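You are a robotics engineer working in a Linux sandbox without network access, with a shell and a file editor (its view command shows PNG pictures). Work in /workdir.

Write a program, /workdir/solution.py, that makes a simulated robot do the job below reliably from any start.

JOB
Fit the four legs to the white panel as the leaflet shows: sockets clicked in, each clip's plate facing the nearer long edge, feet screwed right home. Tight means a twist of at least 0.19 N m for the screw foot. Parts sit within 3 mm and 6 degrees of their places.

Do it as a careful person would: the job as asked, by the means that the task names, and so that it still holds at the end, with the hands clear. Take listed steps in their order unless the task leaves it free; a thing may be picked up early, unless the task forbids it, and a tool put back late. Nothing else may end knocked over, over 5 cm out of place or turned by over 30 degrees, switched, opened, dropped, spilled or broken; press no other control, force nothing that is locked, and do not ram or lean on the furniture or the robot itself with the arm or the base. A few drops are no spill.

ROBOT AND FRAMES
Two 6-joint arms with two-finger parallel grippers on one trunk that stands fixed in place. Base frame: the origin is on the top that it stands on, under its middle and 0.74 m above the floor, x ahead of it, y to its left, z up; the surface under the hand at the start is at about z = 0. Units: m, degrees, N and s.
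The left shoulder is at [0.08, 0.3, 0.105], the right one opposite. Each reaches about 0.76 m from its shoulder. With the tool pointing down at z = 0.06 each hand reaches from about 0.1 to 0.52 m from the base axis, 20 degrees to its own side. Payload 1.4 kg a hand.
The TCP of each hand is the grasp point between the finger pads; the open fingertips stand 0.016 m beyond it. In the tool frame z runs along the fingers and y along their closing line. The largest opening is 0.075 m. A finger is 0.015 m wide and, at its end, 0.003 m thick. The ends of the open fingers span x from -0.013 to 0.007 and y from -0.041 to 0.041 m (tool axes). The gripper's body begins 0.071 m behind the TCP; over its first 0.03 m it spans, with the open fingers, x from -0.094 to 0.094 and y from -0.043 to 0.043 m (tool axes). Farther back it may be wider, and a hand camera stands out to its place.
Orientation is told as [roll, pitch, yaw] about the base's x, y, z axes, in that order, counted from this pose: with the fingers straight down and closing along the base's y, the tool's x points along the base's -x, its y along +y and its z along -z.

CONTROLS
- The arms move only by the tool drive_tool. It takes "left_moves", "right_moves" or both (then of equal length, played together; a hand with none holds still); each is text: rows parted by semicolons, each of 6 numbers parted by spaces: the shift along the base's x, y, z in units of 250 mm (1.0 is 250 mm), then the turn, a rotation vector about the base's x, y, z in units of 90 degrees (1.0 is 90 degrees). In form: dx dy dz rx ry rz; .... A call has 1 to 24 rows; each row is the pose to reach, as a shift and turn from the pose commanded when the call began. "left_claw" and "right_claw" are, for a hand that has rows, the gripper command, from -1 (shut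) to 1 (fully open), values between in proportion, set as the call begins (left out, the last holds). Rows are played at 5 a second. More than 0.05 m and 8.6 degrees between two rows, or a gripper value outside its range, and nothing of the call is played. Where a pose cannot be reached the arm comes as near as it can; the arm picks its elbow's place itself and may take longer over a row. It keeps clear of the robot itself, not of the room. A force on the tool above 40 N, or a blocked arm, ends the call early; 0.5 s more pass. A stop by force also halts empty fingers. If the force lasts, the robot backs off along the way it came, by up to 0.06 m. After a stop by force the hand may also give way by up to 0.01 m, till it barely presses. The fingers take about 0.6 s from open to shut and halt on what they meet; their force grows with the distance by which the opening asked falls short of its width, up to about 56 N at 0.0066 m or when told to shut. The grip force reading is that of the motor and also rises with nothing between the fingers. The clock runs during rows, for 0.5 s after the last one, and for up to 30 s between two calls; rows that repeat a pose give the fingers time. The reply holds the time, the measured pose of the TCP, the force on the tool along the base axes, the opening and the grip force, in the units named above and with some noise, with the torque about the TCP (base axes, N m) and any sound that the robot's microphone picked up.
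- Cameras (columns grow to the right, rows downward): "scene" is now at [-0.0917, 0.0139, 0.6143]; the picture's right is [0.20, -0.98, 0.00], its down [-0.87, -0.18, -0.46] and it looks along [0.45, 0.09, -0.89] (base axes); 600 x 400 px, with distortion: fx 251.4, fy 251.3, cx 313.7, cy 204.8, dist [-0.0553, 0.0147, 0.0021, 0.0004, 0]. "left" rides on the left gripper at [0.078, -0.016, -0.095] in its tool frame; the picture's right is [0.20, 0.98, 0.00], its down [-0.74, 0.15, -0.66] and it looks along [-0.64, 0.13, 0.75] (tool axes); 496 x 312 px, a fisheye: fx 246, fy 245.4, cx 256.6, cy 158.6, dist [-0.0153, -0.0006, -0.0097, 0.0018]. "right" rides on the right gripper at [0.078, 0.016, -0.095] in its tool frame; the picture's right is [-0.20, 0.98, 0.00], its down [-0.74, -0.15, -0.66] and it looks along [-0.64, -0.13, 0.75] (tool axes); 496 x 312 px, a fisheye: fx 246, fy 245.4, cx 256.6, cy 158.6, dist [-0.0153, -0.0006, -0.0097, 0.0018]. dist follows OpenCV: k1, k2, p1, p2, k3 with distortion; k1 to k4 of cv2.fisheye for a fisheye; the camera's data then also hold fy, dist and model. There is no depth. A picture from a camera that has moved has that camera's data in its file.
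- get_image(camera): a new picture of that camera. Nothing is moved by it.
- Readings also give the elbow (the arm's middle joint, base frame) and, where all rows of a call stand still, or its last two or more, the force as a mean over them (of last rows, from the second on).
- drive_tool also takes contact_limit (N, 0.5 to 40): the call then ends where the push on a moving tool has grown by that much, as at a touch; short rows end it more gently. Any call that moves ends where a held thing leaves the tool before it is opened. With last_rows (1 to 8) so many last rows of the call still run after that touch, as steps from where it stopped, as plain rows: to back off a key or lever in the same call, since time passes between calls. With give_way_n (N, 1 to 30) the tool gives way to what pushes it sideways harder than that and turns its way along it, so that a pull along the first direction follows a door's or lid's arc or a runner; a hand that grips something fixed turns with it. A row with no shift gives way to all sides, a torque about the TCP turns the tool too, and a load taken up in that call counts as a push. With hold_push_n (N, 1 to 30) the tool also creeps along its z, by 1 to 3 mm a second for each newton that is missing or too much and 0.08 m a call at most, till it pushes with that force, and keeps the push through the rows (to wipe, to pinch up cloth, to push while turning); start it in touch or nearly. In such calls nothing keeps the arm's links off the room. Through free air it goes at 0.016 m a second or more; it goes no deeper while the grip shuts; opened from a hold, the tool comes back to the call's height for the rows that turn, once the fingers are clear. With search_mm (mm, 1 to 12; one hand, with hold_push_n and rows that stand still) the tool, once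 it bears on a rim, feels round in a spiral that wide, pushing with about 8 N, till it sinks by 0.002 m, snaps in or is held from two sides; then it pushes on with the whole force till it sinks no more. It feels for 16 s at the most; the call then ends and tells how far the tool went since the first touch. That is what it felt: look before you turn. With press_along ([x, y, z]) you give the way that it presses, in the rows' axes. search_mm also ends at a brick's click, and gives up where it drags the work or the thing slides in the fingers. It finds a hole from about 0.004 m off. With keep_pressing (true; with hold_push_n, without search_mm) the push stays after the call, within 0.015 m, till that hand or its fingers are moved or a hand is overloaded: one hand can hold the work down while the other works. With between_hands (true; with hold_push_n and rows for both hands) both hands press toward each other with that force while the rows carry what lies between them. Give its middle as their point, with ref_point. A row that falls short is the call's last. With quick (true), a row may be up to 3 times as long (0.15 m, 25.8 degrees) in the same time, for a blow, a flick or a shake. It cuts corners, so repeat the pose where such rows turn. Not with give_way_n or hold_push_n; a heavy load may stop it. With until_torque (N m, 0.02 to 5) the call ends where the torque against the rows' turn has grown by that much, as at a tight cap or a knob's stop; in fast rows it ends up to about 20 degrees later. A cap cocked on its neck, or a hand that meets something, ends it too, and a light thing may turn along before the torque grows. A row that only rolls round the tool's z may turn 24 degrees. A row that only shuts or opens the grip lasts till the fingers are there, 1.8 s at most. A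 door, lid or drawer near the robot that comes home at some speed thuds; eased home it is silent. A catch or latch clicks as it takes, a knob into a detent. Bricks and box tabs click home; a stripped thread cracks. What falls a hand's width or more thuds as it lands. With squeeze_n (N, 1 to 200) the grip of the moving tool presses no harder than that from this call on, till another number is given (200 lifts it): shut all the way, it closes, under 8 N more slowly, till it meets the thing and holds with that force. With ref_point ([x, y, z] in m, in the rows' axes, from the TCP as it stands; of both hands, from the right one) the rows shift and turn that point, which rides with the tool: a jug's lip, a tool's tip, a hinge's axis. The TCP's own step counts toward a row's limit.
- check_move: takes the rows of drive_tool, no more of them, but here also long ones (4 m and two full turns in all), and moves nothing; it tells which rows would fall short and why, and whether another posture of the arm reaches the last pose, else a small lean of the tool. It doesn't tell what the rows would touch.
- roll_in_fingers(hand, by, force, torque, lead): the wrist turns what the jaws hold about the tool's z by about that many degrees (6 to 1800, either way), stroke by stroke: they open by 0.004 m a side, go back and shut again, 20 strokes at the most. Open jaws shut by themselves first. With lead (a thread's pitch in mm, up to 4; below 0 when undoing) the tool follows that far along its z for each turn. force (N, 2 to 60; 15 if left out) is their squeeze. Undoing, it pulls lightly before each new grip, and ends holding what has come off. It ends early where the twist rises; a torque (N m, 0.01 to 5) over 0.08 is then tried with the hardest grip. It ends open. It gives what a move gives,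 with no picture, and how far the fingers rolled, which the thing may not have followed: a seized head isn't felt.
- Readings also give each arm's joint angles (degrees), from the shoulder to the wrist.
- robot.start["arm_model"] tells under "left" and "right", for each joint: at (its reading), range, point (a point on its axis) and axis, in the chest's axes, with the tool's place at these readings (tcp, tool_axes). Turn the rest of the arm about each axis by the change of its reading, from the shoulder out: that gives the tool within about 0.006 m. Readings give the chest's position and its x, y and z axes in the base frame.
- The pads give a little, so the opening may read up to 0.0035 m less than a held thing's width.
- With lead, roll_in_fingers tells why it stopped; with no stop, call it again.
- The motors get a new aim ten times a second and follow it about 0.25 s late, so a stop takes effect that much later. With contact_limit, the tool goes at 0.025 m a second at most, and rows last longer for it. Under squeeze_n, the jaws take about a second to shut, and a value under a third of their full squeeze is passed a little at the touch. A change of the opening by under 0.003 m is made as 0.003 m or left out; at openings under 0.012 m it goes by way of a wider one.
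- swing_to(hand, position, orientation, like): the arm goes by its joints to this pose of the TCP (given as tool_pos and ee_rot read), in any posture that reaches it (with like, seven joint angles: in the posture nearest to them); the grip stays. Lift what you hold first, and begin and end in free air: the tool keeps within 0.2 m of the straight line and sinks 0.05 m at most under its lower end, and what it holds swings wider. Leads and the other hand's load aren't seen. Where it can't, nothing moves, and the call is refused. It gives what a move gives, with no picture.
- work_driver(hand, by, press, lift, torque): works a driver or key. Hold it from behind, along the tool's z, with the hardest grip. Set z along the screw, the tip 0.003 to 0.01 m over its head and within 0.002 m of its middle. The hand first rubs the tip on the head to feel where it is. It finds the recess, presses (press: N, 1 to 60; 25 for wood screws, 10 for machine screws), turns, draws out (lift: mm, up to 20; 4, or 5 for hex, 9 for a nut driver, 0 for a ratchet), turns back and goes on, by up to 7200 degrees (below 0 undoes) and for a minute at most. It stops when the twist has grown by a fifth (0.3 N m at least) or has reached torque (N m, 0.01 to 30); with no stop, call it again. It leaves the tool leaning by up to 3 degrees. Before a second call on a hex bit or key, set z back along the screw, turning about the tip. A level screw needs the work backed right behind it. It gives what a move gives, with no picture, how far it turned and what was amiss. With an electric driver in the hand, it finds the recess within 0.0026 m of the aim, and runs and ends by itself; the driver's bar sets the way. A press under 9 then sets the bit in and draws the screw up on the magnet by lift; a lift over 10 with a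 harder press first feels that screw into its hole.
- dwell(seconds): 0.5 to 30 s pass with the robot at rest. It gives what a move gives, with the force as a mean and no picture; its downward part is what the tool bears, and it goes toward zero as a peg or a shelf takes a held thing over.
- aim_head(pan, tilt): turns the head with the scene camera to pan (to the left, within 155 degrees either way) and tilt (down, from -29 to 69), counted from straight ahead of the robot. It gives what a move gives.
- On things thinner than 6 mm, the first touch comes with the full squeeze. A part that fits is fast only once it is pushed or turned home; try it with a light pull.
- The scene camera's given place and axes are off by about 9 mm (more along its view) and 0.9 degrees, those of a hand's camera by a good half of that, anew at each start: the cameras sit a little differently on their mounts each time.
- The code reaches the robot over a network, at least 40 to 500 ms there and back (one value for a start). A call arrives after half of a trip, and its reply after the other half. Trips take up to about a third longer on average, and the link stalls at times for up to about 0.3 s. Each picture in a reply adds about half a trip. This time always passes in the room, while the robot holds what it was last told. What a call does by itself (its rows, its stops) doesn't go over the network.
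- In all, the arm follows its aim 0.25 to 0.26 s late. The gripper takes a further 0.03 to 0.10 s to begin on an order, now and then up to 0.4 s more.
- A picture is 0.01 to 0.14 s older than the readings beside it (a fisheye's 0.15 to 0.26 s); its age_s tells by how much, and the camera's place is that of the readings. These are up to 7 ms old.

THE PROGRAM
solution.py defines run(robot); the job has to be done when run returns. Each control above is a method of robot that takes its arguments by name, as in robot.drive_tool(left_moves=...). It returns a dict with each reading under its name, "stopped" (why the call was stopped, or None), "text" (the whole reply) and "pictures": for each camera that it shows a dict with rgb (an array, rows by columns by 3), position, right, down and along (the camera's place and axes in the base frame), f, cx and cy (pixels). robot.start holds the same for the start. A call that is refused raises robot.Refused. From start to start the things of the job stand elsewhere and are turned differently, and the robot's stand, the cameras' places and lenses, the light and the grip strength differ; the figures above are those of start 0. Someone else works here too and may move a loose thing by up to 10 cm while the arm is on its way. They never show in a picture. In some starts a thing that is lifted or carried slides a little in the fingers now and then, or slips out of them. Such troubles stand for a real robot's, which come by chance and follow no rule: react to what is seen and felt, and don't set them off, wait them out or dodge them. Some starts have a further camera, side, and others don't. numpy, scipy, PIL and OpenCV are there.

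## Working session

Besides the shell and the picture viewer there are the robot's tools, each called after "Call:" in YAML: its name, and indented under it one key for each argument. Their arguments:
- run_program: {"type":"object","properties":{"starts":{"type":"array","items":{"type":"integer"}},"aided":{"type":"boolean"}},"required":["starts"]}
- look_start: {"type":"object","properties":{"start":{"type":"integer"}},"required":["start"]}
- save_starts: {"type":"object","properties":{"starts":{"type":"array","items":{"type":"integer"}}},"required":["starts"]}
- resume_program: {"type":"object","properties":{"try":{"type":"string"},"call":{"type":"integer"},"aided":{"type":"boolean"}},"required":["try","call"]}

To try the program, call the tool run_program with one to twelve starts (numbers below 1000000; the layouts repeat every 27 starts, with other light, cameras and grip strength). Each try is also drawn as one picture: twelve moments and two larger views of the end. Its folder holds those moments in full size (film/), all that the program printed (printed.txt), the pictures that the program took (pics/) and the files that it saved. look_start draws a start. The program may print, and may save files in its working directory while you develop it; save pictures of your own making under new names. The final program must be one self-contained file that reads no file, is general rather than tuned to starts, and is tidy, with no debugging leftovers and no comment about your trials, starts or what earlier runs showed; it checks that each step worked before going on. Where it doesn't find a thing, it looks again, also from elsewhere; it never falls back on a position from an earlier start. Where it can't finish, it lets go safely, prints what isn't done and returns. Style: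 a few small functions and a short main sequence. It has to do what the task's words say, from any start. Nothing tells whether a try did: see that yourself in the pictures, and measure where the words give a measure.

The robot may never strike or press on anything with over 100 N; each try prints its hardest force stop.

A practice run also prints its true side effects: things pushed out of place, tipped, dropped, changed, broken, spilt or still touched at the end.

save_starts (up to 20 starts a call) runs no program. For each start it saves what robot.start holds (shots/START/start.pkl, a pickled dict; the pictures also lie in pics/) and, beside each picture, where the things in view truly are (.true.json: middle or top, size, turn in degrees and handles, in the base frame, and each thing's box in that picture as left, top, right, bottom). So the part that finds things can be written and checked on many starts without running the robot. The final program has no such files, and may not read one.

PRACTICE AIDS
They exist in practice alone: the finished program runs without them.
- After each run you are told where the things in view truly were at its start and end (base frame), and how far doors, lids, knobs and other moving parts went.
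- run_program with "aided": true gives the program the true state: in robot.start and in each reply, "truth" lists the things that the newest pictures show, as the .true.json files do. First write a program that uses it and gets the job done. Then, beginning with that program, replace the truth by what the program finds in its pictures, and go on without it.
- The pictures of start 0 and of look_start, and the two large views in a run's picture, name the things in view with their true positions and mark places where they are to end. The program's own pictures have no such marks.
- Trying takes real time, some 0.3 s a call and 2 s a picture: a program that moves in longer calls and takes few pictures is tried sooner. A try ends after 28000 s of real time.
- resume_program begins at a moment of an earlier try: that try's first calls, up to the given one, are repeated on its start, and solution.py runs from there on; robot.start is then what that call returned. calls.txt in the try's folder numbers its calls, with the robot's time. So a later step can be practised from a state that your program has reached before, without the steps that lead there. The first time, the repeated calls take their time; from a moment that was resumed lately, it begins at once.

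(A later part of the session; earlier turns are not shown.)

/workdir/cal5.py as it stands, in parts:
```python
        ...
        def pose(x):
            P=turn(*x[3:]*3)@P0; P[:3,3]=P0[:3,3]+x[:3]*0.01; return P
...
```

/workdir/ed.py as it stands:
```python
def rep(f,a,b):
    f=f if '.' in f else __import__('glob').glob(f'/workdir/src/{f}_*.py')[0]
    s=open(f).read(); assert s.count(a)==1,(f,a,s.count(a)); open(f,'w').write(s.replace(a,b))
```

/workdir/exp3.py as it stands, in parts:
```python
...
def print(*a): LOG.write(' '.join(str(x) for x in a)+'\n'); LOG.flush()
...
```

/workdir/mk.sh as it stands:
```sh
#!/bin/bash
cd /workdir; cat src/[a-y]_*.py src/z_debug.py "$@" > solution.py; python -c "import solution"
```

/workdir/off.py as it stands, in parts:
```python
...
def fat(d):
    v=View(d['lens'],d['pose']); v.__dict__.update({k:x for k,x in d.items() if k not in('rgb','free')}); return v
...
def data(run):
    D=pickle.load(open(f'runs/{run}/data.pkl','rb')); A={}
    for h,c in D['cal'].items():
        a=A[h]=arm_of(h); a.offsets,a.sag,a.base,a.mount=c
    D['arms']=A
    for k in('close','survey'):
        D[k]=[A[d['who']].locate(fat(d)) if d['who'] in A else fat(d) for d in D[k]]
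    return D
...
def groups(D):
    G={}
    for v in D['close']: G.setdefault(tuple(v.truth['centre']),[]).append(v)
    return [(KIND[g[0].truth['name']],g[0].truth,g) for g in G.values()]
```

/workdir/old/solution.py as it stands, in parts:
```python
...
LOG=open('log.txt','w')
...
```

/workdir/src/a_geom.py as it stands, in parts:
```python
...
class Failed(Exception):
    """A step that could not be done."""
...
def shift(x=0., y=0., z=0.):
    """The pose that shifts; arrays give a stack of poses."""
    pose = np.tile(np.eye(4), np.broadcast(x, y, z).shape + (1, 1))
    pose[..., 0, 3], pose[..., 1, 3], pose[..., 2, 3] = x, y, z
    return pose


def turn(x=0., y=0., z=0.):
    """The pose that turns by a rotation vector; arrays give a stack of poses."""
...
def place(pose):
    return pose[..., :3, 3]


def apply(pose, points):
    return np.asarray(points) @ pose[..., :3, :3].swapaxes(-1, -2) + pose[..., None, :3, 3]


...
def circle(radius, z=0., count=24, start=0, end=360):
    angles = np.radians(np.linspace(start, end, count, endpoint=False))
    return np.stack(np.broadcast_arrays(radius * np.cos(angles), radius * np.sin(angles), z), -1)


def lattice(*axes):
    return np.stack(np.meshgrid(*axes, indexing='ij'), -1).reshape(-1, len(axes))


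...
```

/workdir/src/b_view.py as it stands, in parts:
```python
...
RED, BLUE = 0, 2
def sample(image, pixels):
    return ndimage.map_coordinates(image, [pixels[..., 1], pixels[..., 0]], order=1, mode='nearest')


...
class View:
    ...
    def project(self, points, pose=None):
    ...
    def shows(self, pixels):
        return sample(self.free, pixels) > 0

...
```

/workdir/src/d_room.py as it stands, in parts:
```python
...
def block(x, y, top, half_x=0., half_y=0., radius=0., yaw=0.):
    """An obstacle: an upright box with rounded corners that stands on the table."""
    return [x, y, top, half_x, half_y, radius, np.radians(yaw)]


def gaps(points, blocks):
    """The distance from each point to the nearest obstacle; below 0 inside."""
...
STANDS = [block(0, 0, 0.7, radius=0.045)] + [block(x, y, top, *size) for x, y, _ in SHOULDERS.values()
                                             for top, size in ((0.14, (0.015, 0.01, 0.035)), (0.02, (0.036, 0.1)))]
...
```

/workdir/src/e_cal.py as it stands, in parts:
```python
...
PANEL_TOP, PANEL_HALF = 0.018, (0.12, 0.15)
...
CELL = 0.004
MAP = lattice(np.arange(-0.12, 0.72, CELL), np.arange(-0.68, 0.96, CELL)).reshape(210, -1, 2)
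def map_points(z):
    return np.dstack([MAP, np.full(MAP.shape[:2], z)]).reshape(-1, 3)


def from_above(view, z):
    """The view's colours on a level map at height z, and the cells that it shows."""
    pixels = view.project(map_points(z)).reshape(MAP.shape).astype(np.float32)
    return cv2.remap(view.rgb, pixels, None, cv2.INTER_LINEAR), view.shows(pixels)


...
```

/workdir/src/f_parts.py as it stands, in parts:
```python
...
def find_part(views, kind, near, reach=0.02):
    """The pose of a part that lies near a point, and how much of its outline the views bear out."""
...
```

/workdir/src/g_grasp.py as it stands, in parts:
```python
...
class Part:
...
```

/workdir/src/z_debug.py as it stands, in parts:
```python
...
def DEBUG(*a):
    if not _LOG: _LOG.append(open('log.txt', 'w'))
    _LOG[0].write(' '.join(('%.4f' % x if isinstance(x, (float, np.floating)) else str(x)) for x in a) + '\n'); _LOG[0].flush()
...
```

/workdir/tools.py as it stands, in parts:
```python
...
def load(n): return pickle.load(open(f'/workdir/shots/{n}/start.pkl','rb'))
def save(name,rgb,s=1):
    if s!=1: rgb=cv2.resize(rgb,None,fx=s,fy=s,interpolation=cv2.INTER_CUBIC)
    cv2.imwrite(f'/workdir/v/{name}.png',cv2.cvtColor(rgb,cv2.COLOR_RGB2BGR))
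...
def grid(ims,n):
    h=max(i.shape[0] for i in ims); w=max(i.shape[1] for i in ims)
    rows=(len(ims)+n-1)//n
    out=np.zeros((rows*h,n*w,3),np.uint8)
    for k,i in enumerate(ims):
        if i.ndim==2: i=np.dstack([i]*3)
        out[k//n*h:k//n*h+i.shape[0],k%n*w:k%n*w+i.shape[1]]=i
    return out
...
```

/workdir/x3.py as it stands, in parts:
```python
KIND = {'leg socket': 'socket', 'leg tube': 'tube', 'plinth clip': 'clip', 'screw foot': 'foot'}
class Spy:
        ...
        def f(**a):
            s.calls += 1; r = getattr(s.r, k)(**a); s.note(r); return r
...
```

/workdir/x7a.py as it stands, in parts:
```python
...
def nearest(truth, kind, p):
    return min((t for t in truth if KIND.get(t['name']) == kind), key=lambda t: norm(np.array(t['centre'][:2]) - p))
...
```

```bash
cd /workdir; cat t8.py | head -60; echo ======; cat t4.py | head -40; echo =====; sed -n '/^def run(robot)/,$p' runs/009_start0/solution.py; cat off.py
```

```text
from off import *
import sys,time
ims=[]; out=[]
for run in sys.argv[1:]:
    D=data(run)
    for kind,t,vs in groups(D):
        c=np.array(t['centre']); t0=time.time()
        P,sc=find_part(vs,kind,c); dt=time.time()-t0
        one=[refine([v],kind,P,[0.01]*3+[5,5,5*(kind=='clip')]) for v in vs]; out.append((kind,vs,[o[0] for o in one],P))
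        print(run[4:],'%-6s'%kind,c[:2],'%.2f'%sc,((centre_of(kind,P)-c)*1000).round(1),'tilt %d/%.0f'%(t['tilt'],tilt_of(P)),'%.1fs'%dt,*[((centre_of(kind,p)-centre_of(kind,P))*1000).round(0).astype(int) for p,s in one],np.round([s for p,s in one],2),
          '%.0f'%((np.degrees(np.arctan2(P[1,0],P[0,0]))+90-t['yaw']+180)%360-180) if kind=='clip' else '')
        ims.append(drawfit(vs[0],kind,one[0][0]))
tools.save('a',tools.grid(ims,8))
======
from off import *
import sys
for run in sys.argv[1:]:
    rough,sv,vs=pickle.load(open(f'runs/{run}/cal.pkl','rb'))
    views={}
    for h in vs:
        a=arm_of(h); views[a]=[a.locate(fat(d)) for d in vs[h]]; print(fingertips(a,views[a])[1])
    P=calibrate(views,rough); ims=[]
    for a in views:
        for v in views[a]:
            pts,f,n=panel_edges(v,P,2); im=v.lens['rgb'].copy(); e=((v.project(apply(P,pts))-f)*n).sum(1)
            for u,ee in zip(f,e): cv2.circle(im,tuple(np.int32(u.round())),1,(255,0,0) if abs(ee)>0.7 else (0,200,0),-1)
            ims.append(im[:220]); print(len(pts),'%.2f'%np.median(abs(e)),end=' | ')
    tools.save('a',tools.grid(ims,4))
=====
def run(robot):
    robot = Spy(robot); survey = []; close = []
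    left, right, panel = setup(robot)
    def post(az, q): return np.array([az] + q, float)
    def scene(pan, tilt):
        v = head_view(robot, pan, tilt); survey.append(dict(slim(v), who='scene', arms=[a.joints for a in (left, right)]))
    def hand(a):
        v = a.look(); survey.append(dict(slim(v), who=a.side, arms=[a.joints for a in (left, right)]))
    try:
        for az in (-40, 0, 35, 70, 105):
            for a, s in (left, 1), (right, -1):
                if a is right and az == 105: continue
                travel(a, post(s * az, [-25, 100, 84, 0, 0]), UNSEEN); hand(a)
            scene(15 if az < 50 else 35, 55) if az != 35 else scene(45, 50)
        for az in (125, 90, 55, 20):
            travel(left, post(az, [-25, 100, 84, 0, 90]), UNSEEN); hand(left)
        scene(45, 50); travel(left, park(left), UNSEEN)
        for az in (-70, -35, 0, 35):
            travel(right, post(az, [-25, 100, 84, 0, -90]), UNSEEN); hand(right)
        scene(-20, 55)
        truth = list(robot.truth)
        for a, kinds in (left, ('socket', 'tube')), (right, ('clip', 'foot')):
            o = right if a is left else left
            travel(o, park(o), UNSEEN)
            for t in truth:
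                if KIND.get(t['name']) not in kinds: continue
                c = np.array(t['centre']) + [0, 0, 0.03 if t['name'] == 'leg tube' else 0]
                T, spin, lean = hand_on(shift(*c), np.arange(0, 360, 10), np.arange(-30, 61, 5))
                T = T @ shift(-0.012, 0, -0.08); q = a.readings_for(T); ok = joint_room(q) > 4
                T, q, lean = T[ok], q[ok], lean[ok]; B = true_blocks(truth)
                ok = clearance(a, q, B) > 0.02; T, q, lean = T[ok], q[ok], lean[ok]
                if not len(q): DEBUG('no view', t); continue
                eye = apply(T, [[0.078, 0, -0.095]])[:, 0]; ch = [np.argmin(abs(lean - 5) + 0.1 * abs(q[:, 5]) + 0.3 * abs(q[:, 4]))]
                for k in range(2): ch.append(np.argmax(np.minimum(norm(eye[:, None] - eye[ch]).min(1), 0.13) - 0.0005 * abs(lean)))
                for k in sorted(ch, key=lambda k: q[k, 5]):
                    try: travel(a, q[k], B)
                    except Failed as e: DEBUG(e, t); continue
                    close.append(dict(slim(a.look()), who=a.side, truth=t, now=robot.last))
    finally:
        DUMP('data', dict(survey=survey, close=close, truth=robot.truth, panel=panel, cal={a.side: (a.offsets, a.sag, a.base, a.mount) for a in (left, right)}))
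import solution as S, numpy as np, pickle, tools, cv2
from solution import *
S.DEBUG=print
def fat(d):
    v=View(d['lens'],d['pose']); v.__dict__.update({k:x for k,x in d.items() if k not in('rgb','free')}); return v
class R0:
    start=tools.load(0)
def arm_of(side): return Arm(R0,side)
def data(run):
    D=pickle.load(open(f'runs/{run}/data.pkl','rb')); A={}
    for h,c in D['cal'].items():
        a=A[h]=arm_of(h); a.offsets,a.sag,a.base,a.mount=c
    D['arms']=A
    for k in('close','survey'):
        D[k]=[A[d['who']].locate(fat(d)) if d['who'] in A else fat(d) for d in D[k]]
    return D
def crop(v,c,r=55,s=2,im=None):
    u=v.project([c])[0]; im=v.lens['rgb'] if im is None else im
    M=np.array([[s,0,s*(r-u[0])],[0,s,s*(r-u[1])]]); return cv2.warpAffine(im,M,(2*r*s,2*r*s),flags=cv2.INTER_CUBIC), (lambda uv: uv*s+M[:,2])
def gam(im,g=0.55): return np.uint8(255*(im/255.)**g)
def tilt_of(P): return np.degrees(np.arccos(np.clip(P[2,2],-1,1)))
def centre_of(kind,P): return apply(P,[[0.0065*(kind=='clip'),0,HEIGHT[kind]/2]])[0]
def drawfit(v,kind,P,r=55,s=2):
    im,f=crop(v,centre_of(kind,P),r,s); im=gam(im,0.7)
    pts=outline_in(v,kind,P)[0]
    for u in f(v.project(apply(P,pts))): cv2.circle(im,tuple(np.int32(u.round())),1,(255,0,0),-1)
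    return im
def groups(D):
    G={}
    for v in D['close']: G.setdefault(tuple(v.truth['centre']),[]).append(v)
    return [(KIND[g[0].truth['name']],g[0].truth,g) for g in G.values()]
```

```bash
cd /workdir; cat > t12.py <<'E'
from off import *
import sys
D=data(sys.argv[1]); ims=[]
for k,v in enumerate(D['survey']):
    im=cv2.resize(v.lens['rgb'],(372,234)); cv2.putText(im,f'{k} {v.who}',(4,16),0,0.6,(255,0,0),2); ims.append(im)
tools.save('a',tools.grid(ims,5))
E
python t12.py 009_start5
```

```text
(no output)
```

View /workdir/v/a.png

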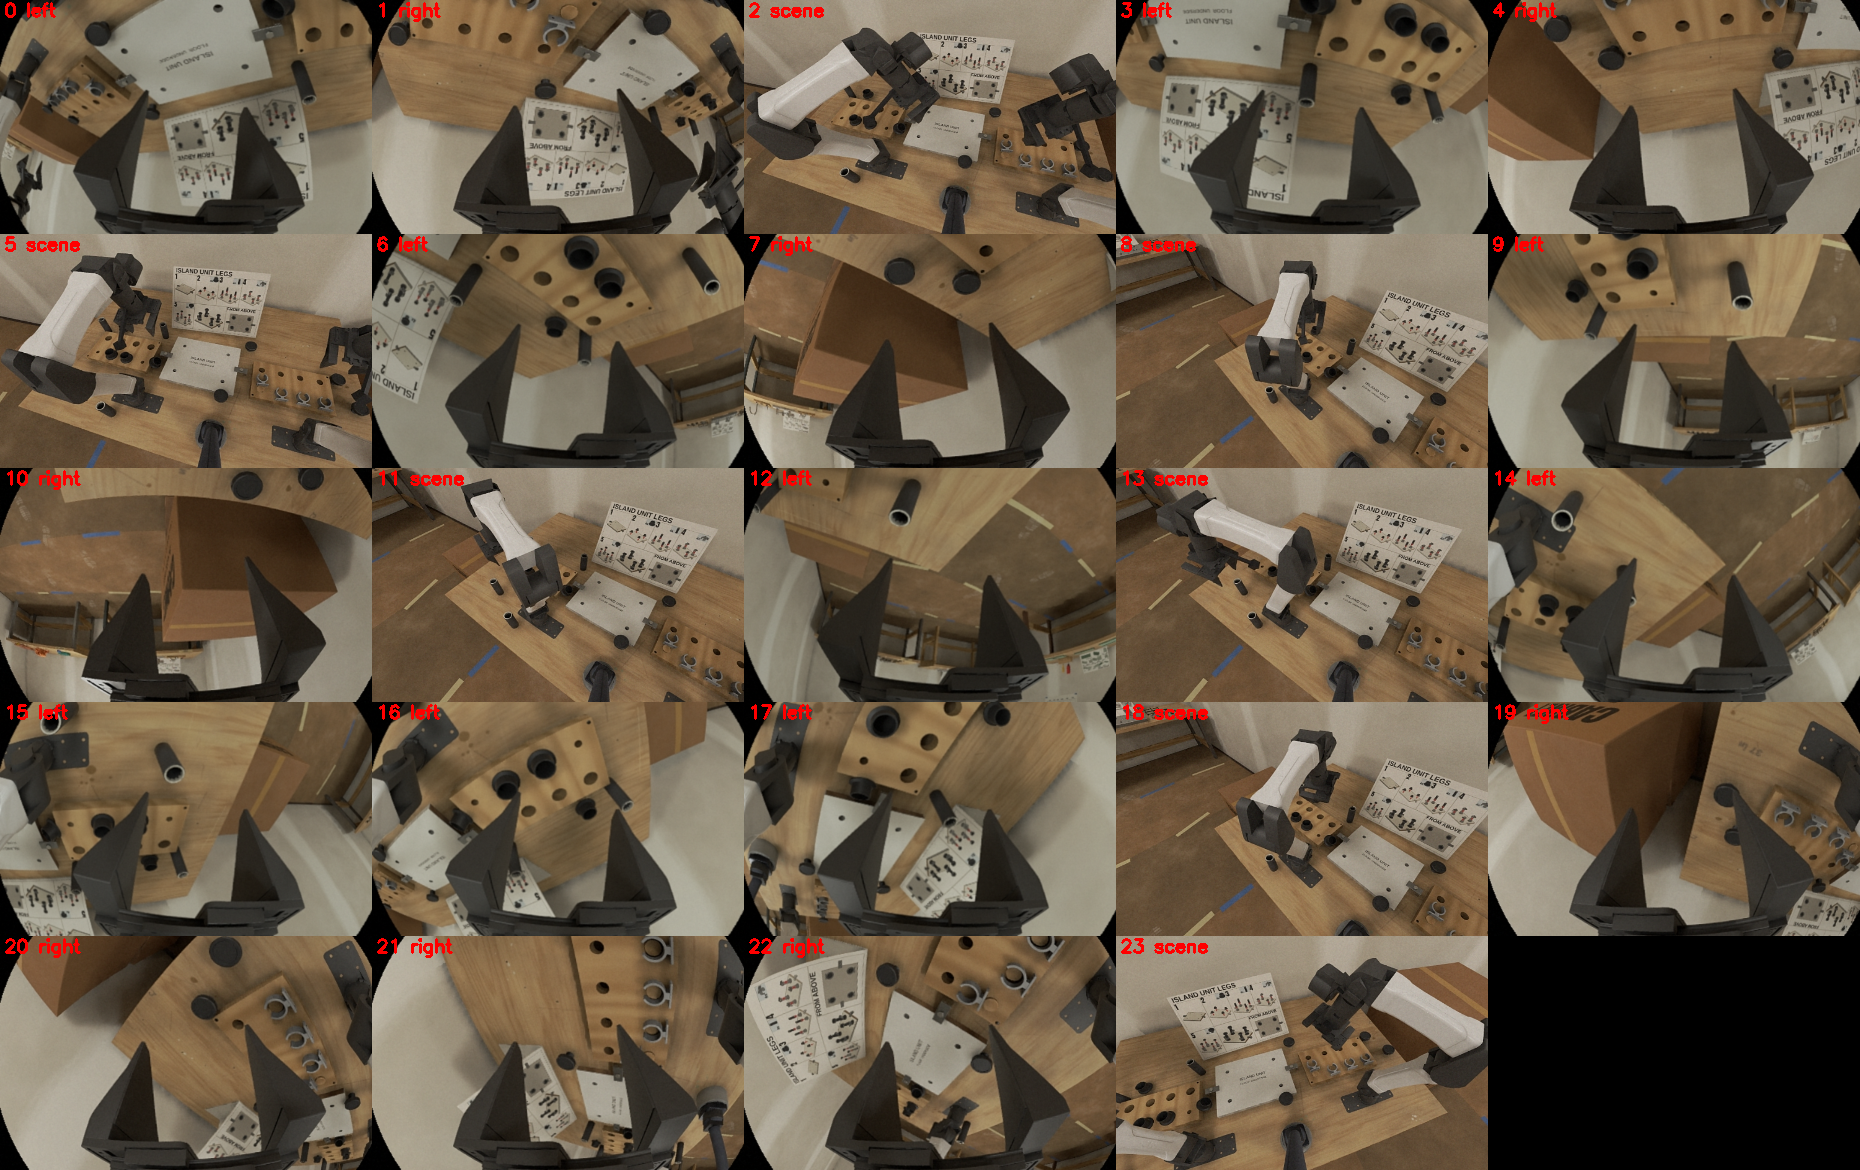

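```bash
cd /workdir; cat > t13.py <<'E'
from off import *
import sys
ims=[]
for run in sys.argv[1:]:
    D=data(run); vs=D['survey']
    for v in vs[3],vs[20],vs[15],vs[11]:
        rgb=v.rgb; blue=(rgb[...,2]+4)/(rgb[...,0]+4)
        m,seen=from_above(v,0.02); seen&=(MAP[...,0]>0)&(MAP[...,0]<0.5)&(MAP[...,1]>-0.45)&(MAP[...,1]<0.7)
        b=((m[...,2]+4)/(m[...,0]+4))[seen]; wood=np.percentile(b,30); red=np.median(m[seen][b<1.15*wood,0]); print(run,v.who,wood,red)
        a=np.uint8(np.clip((blue/wood-0.8)*200,0,255)); c=np.uint8(np.clip(rgb[...,0]/red*180,0,255))
        ims+=[cv2.resize(x,(400,252)) for x in (a,c)]
tools.save('a',tools.grid(ims,4))
E
python t13.py 009_start5 009_start12
```

```text
009_start5 left 0.5714359 123.95415
009_start5 right 0.55227464 121.32402
009_start5 left 0.5755123 123.83239
009_start5 scene 0.5473516 123.007065
009_start12 left 0.5540215 163.03201
009_start12 right 0.5554626 148.89462
009_start12 left 0.5717205 164.04242
009_start12 scene 0.5516068 144.01465
```

View /workdir/v/a.png

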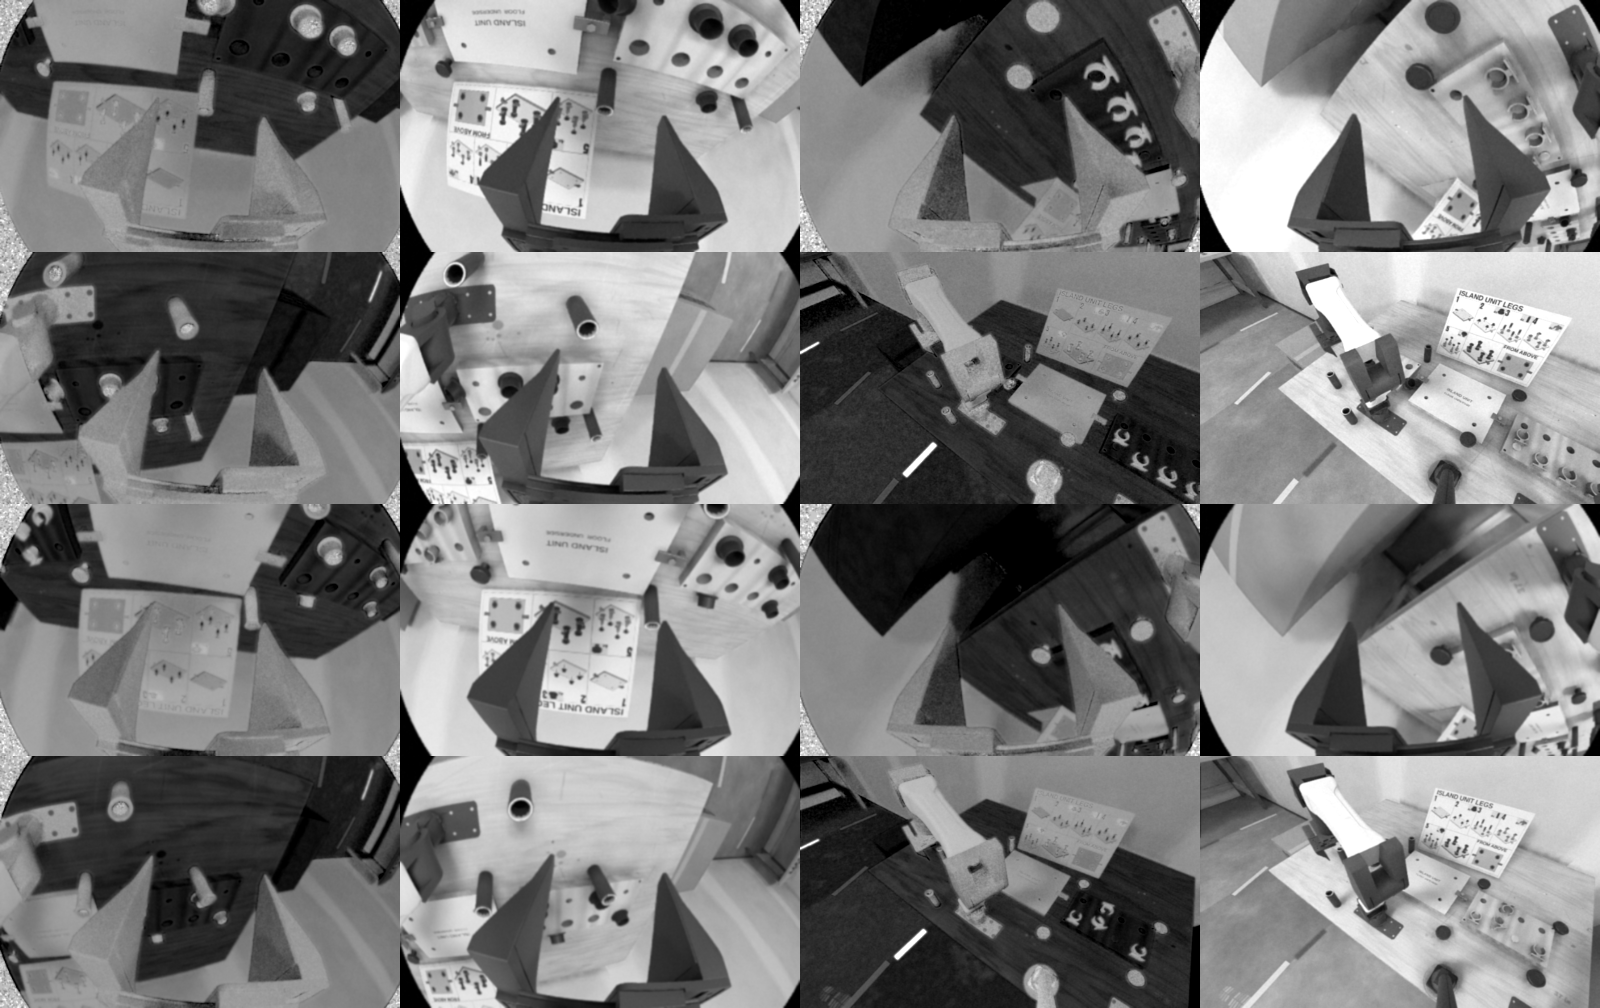

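```bash
cd /workdir; cat > src/h_survey.py <<'E'
# ---------------------------------------------------------------- surveying the table

TABLE = (MAP[..., 0] > -0.08) & (MAP[..., 0] < 0.56) & (MAP[..., 1] > -0.56) & (MAP[..., 1] < 0.86)


def colours(view, z):
    """Maps of the cells at height z that the view shows as wood, as black, as grey and as white."""
    rgb, seen = from_above(view, z)
    blue, red = (rgb[..., BLUE] + 4) / (rgb[..., RED] + 4), rgb[..., RED]
    blue = blue / np.percentile(blue[seen & TABLE], 25)
    red = red / np.median(red[seen & TABLE & (blue < 1.15)])
    wood = blue < 1.25
    black = ~wood & (red < 0.5)
    grey = ~black & (blue > 1.55) & (red < 1.1)
    return np.float32([wood, black, grey, ~wood & ~black & ~grey]) * seen


def oblong(half, middle=(0, 0), yaw=0):
    """How far the cells of a filter lie outside an oblong."""
    cells = np.c_[lattice(*[np.arange(-65, 66) * CELL] * 2), np.zeros(131 ** 2)]
    return (abs(apply(turn(z=-yaw), cells)[:, :2] - middle) - half).max(1).reshape(131, 131)


def find_leaflet(views, panel):
    """The leaning leaflet as obstacles, found by its lower edge."""
    wood, *others = sum(colours(view, 0) for view in views)
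    paper = (sum(others) - wood) / (sum(others) + wood + 1)
    paper[gaps(map_points(0.001), panel_blocks(panel)).reshape(paper.shape) < 0] = 0
    fits = []
    for yaw in range(-30, 31, 2):
        beyond = oblong((0.02, 0.21), (0.02, 0), yaw)
        inside, around = beyond < 0, (beyond > 0) & (oblong((0.03, 0.25), (0, 0), yaw) < 0)
        score = cv2.filter2D(paper, -1, inside / inside.sum() - around / around.sum(), borderType=cv2.BORDER_CONSTANT)
        score[MAP[..., 0] < panel[0, 3] + PANEL_HALF[0]] = 0
        fits.append((score.max(), yaw, *MAP.reshape(-1, 2)[score.argmax()]))
    score, yaw, x, y = max(fits)
    DEBUG('leaflet', score, yaw, place(shift(x, y) @ turn(z=yaw) @ shift(0.0965)))
    if score < 0.5:
        raise Failed('the leaflet is not to be seen')
    return [block(*place(shift(x, y) @ turn(z=yaw) @ shift(0.15 + z / 2))[:2], z + 0.055, 0.155, 0.215, yaw=yaw)
            for z in np.arange(0, 0.25, 0.055)]


def panel_blocks(panel):
    yaw = yaw_of(panel)
    clamps = apply(panel, [[0, side * (PANEL_HALF[1] + 0.012), 0] for side in (-1, 1)])
    return [block(*place(panel), *PANEL_HALF, yaw=yaw)] + [block(x, y, 0.038, 0.017, 0.03, yaw=yaw) for x, y, _ in clamps]


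def peaks(share, least, open_cells):
    """The places where a map has its highest values."""
    share = share * open_cells
    tops = (share == ndimage.maximum_filter(share, 13)) & (share > least)
    return MAP[tops][np.argsort(-share[tops])]


def best_views(views, point):
    """The three views that show most of a point's surroundings from nearest."""
    def worth(view):
        return view.shows(view.project(circle(0.025) + point)).mean() ** 2 / norm(place(view.pose) - point)

    return sorted(views, key=worth)[-3:]


def loose_parts(views, fixed):
    """The parts that the views show clear of the fixed things."""
    open_cells = TABLE & (gaps(map_points(0.001), fixed + STANDS).reshape(TABLE.shape) > 0.008)
    wood, black, grey, white = sum(colours(view, 0.035) for view in views)
    sites = [(spot, ['tube', 'socket', 'foot']) for spot in
             peaks(cv2.GaussianBlur(black / (black + 2 * wood + white + 0.5), (0, 0), 2), 0.3, open_cells)]
    sites += [(spot, ['clip']) for spot in
              peaks(cv2.GaussianBlur(grey / (grey + black + wood + white + 0.5), (0, 0), 4), 0.1, open_cells)]
    found = []
    for spot, kinds in sites:
        near = best_views(views, [*spot, 0.03])
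        fits = [(find_part(near, kind, [*spot, RESTING[kind]], 0.012), kind) for kind in kinds]
        (pose, score), kind = max(fits, key=lambda fit: fit[0][1])
        DEBUG('site', spot, [(k, round(f[1], 2)) for f, k in fits])
        part = Part(kind, pose)
        if score > 0.25 and all(norm((part.middle - other.middle)[:2]) > 0.035 for other in found):
            found.append(part)
    return found

E
python - <<'E'
from ed import rep
rep('a','''def norm(vectors)''','''def yaw_of(pose):
    return np.degrees(np.arctan2(pose[..., 1, 0], pose[..., 0, 0]))


def norm(vectors)''')
rep('g','''            yaw = np.degrees(np.arctan2(self.pose[1, 0], self.pose[0, 0]))
            return [block(x, y, top, 0.002, 0.022, yaw=yaw), block(''','''            return [block(x, y, top, 0.002, 0.022, yaw=yaw_of(self.pose)),
                    block(''')
rep('f','''CLIP = [''','''RESTING = {'socket': 0.028, 'tube': 0.048, 'clip': 0.036, 'foot': 0.02}  # the height of a loose part's middle
CLIP = [''')
E
./mk.sh x3.py
cat > t13.py <<'E'
from off import *
import sys,time
ims=[]
S.DEBUG=lambda *a: LOG.append(a)
for run in sys.argv[1:]:
    D=data(run); vs=D['survey']; LOG=[]; t0=time.time()
    lf=find_leaflet(vs,D['panel']); print(LOG[0],[(t['centre'],t['yaw']) for t in D['truth'] if t['name']=='leaflet'])
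    P=loose_parts(vs,lf+panel_blocks(D['panel'])); print(time.time()-t0,len(P))
    for l in LOG[1:]:
        t=min(D['truth'],key=lambda t:norm(l[1]-t['centre'][:2])); d=norm(l[1]-t['centre'][:2])
        print(l[1].round(2),*['%s %.2f'%x for x in l[2]],'|',KIND.get(t['name']) if d<0.04 else '-',t['tilt'] if d<0.04 else '','%.0f'%(d*1000))
    wood,black,grey,white=sum(colours(v,0.035) for v in vs); n=wood+black+grey+white+0.5
    im=np.uint8(255*np.dstack([black/(black+2*wood+white+0.5),grey/n,white/n]))[::-1,::-1]; ims.append(cv2.resize(im,None,fx=2,fy=2))
tools.save('a',tools.grid(ims,2))
E
python t13.py 009_start5 009_start12
```

```text
('leaflet', np.float32(1.4519299), 6, array([0.588 , 0.0901, 0.    ])) [([0.582, 0.106, 0.133], -85.0)]
0.7035720348358154 0
('leaflet', np.float32(1.3337992), 4, array([0.6163, 0.1987, 0.    ])) [([0.608, 0.209, 0.133], -84.0)]
0.5971648693084717 0
```

View /workdir/v/a.png

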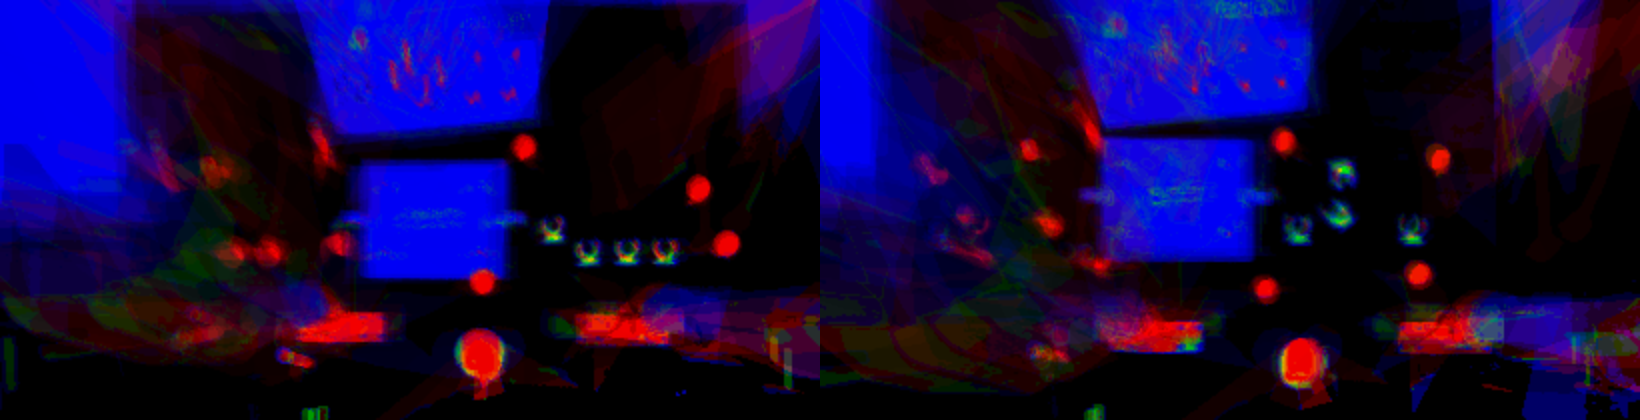

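```bash
cd /workdir; python - <<'E'
import pickle,tools,numpy as np,cv2
ims=[]
for run,sel in ('013',None),('019',None),('020',[3,4,8]):
    S=pickle.load(open(f'runs/{run}_start12/shots.pkl','rb')); print(run,[s['tag'] for s in S])
    sel=sel or ([k for k,s in enumerate(S) if s['tag'] in('held','hover')][-2:] if run=='013' else [0,len(S)-2,len(S)-1])
    for k in sel:
        im=S[k]['lens']['rgb'][:250,110:400]; ims.append(cv2.resize(im,None,fx=1.5,fy=1.5,interpolation=cv2.INTER_CUBIC))
tools.save('a',tools.grid(ims,4))
E
```

```text
013 ['pressed', 'tube in', 'pick', 'pick', 'grasp', 'held', 'hover', 'h 77', 'touch']
019 ['try', 'low', 'open', 'away']
020 ['pick', 'pick', 'grasp', 'held', 'in', 's0', 's1', 's2', 's3', 's4', 's5', 's6', 's7', 's8', 's9', 's10', 's11']
```

View /workdir/v/a.png

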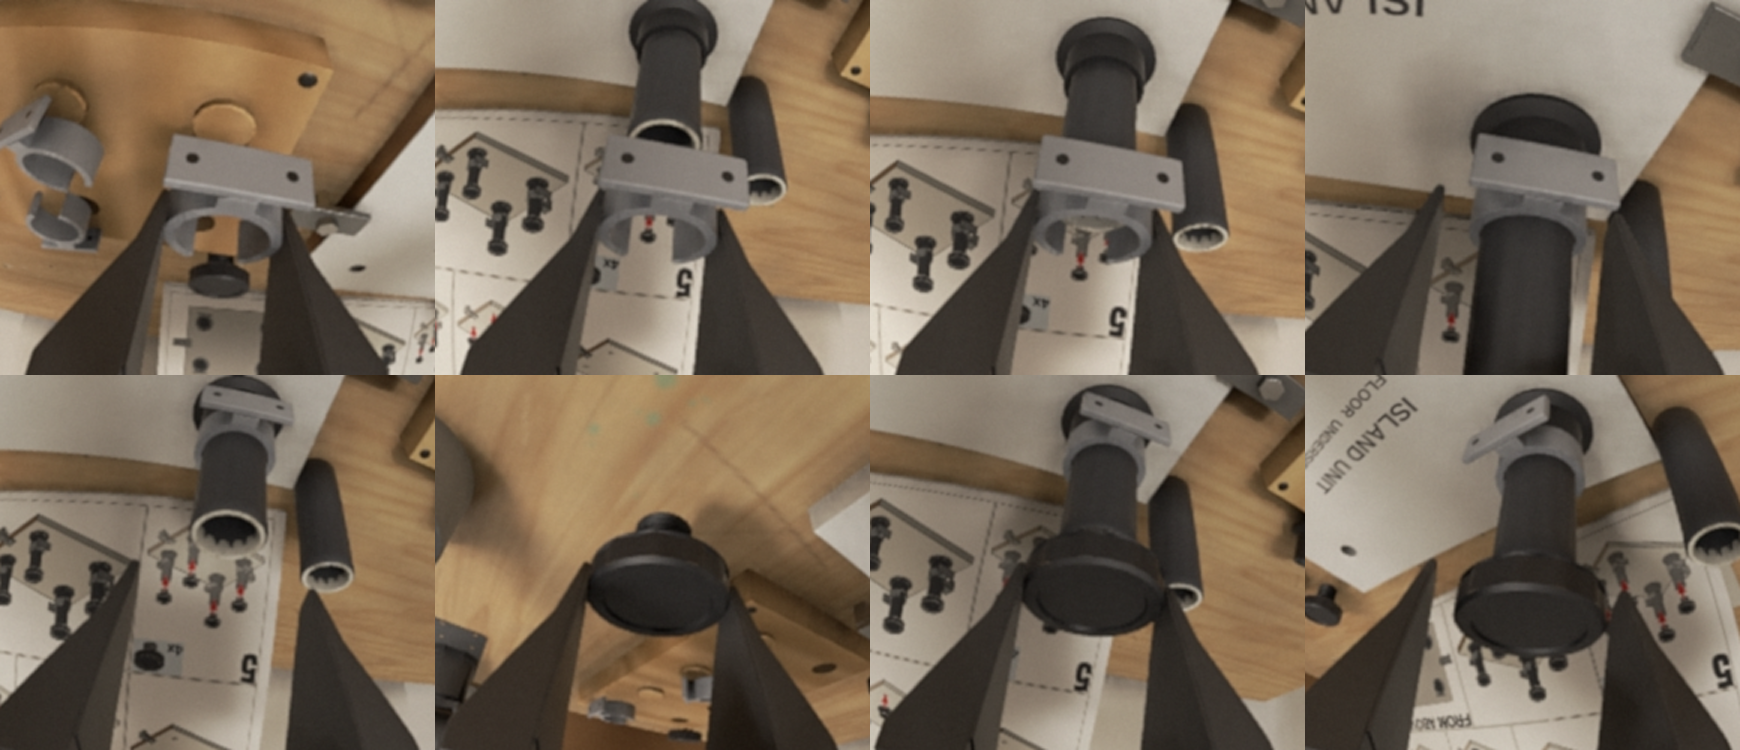

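```bash
cd /workdir; python - <<'E'
from off import *
ims=[]
for run,sel in ('013',[5,6]),('019',[2,3]),('020',[8]):
    Sh=pickle.load(open(f'runs/{run}_start12/shots.pkl','rb'))
    for k in sel:
        v=fat(Sh[k]); rgb=v.rgb
        if run=='019' and k==2: print(rgb[20:50,130:200].mean((0,1)), rgb[104:112,240:270].mean((0,1)))
        g=rgb[...,2]-0.89*rgb[...,0]; im=np.uint8(np.clip(g*5+100,0,255))[:250,110:400]; ims.append(cv2.resize(im,None,fx=1.5,fy=1.5,interpolation=cv2.INTER_CUBIC))
for run in '009_start5','009_start0','009_start1':
    D=data(run)
    for who in 'left','right','scene':
        r=[]
        for v in D['survey']:
            if v.who==who:
                px=v.project(apply(D['panel'],lattice([-.04,0,.04],[-.12,-.06,.06,.12],[0]))); px=px[v.shows(px)]
                r+=list(sample(v.rgb[...,2],px)/sample(v.rgb[...,0],px))
        print(run,who,np.percentile(r,[10,50,90]))
        if who=='right': k=np.median(r)
    v=[g for g in groups(D) if g[0]=='clip'][1][2][0]; g=v.rgb[...,2]-k*v.rgb[...,0]; ims.append(cv2.resize(np.uint8(np.clip(g*5+100,0,255))[:250,110:400],None,fx=1.5,fy=1.5,interpolation=cv2.INTER_CUBIC))
tools.save('a',tools.grid(ims,4))
E
```

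```text
[164.9916 154.9632 139.6292] [123.5783 117.4358 111.6656]
009_start5 left [0.8589 0.8981 0.914 ]
009_start5 right [0.8658 0.8817 0.8919]
009_start5 scene [0.801  0.8392 0.8629]
009_start0 left [0.7931 0.8349 0.8562]
009_start0 right [1.0059 1.059  1.0685]
009_start0 scene [0.8145 0.8684 0.8843]
009_start1 left [0.8342 0.86   0.8932]
009_start1 right [0.8647 0.9113 0.918 ]
009_start1 scene [0.8368 0.8687 0.9032]
```

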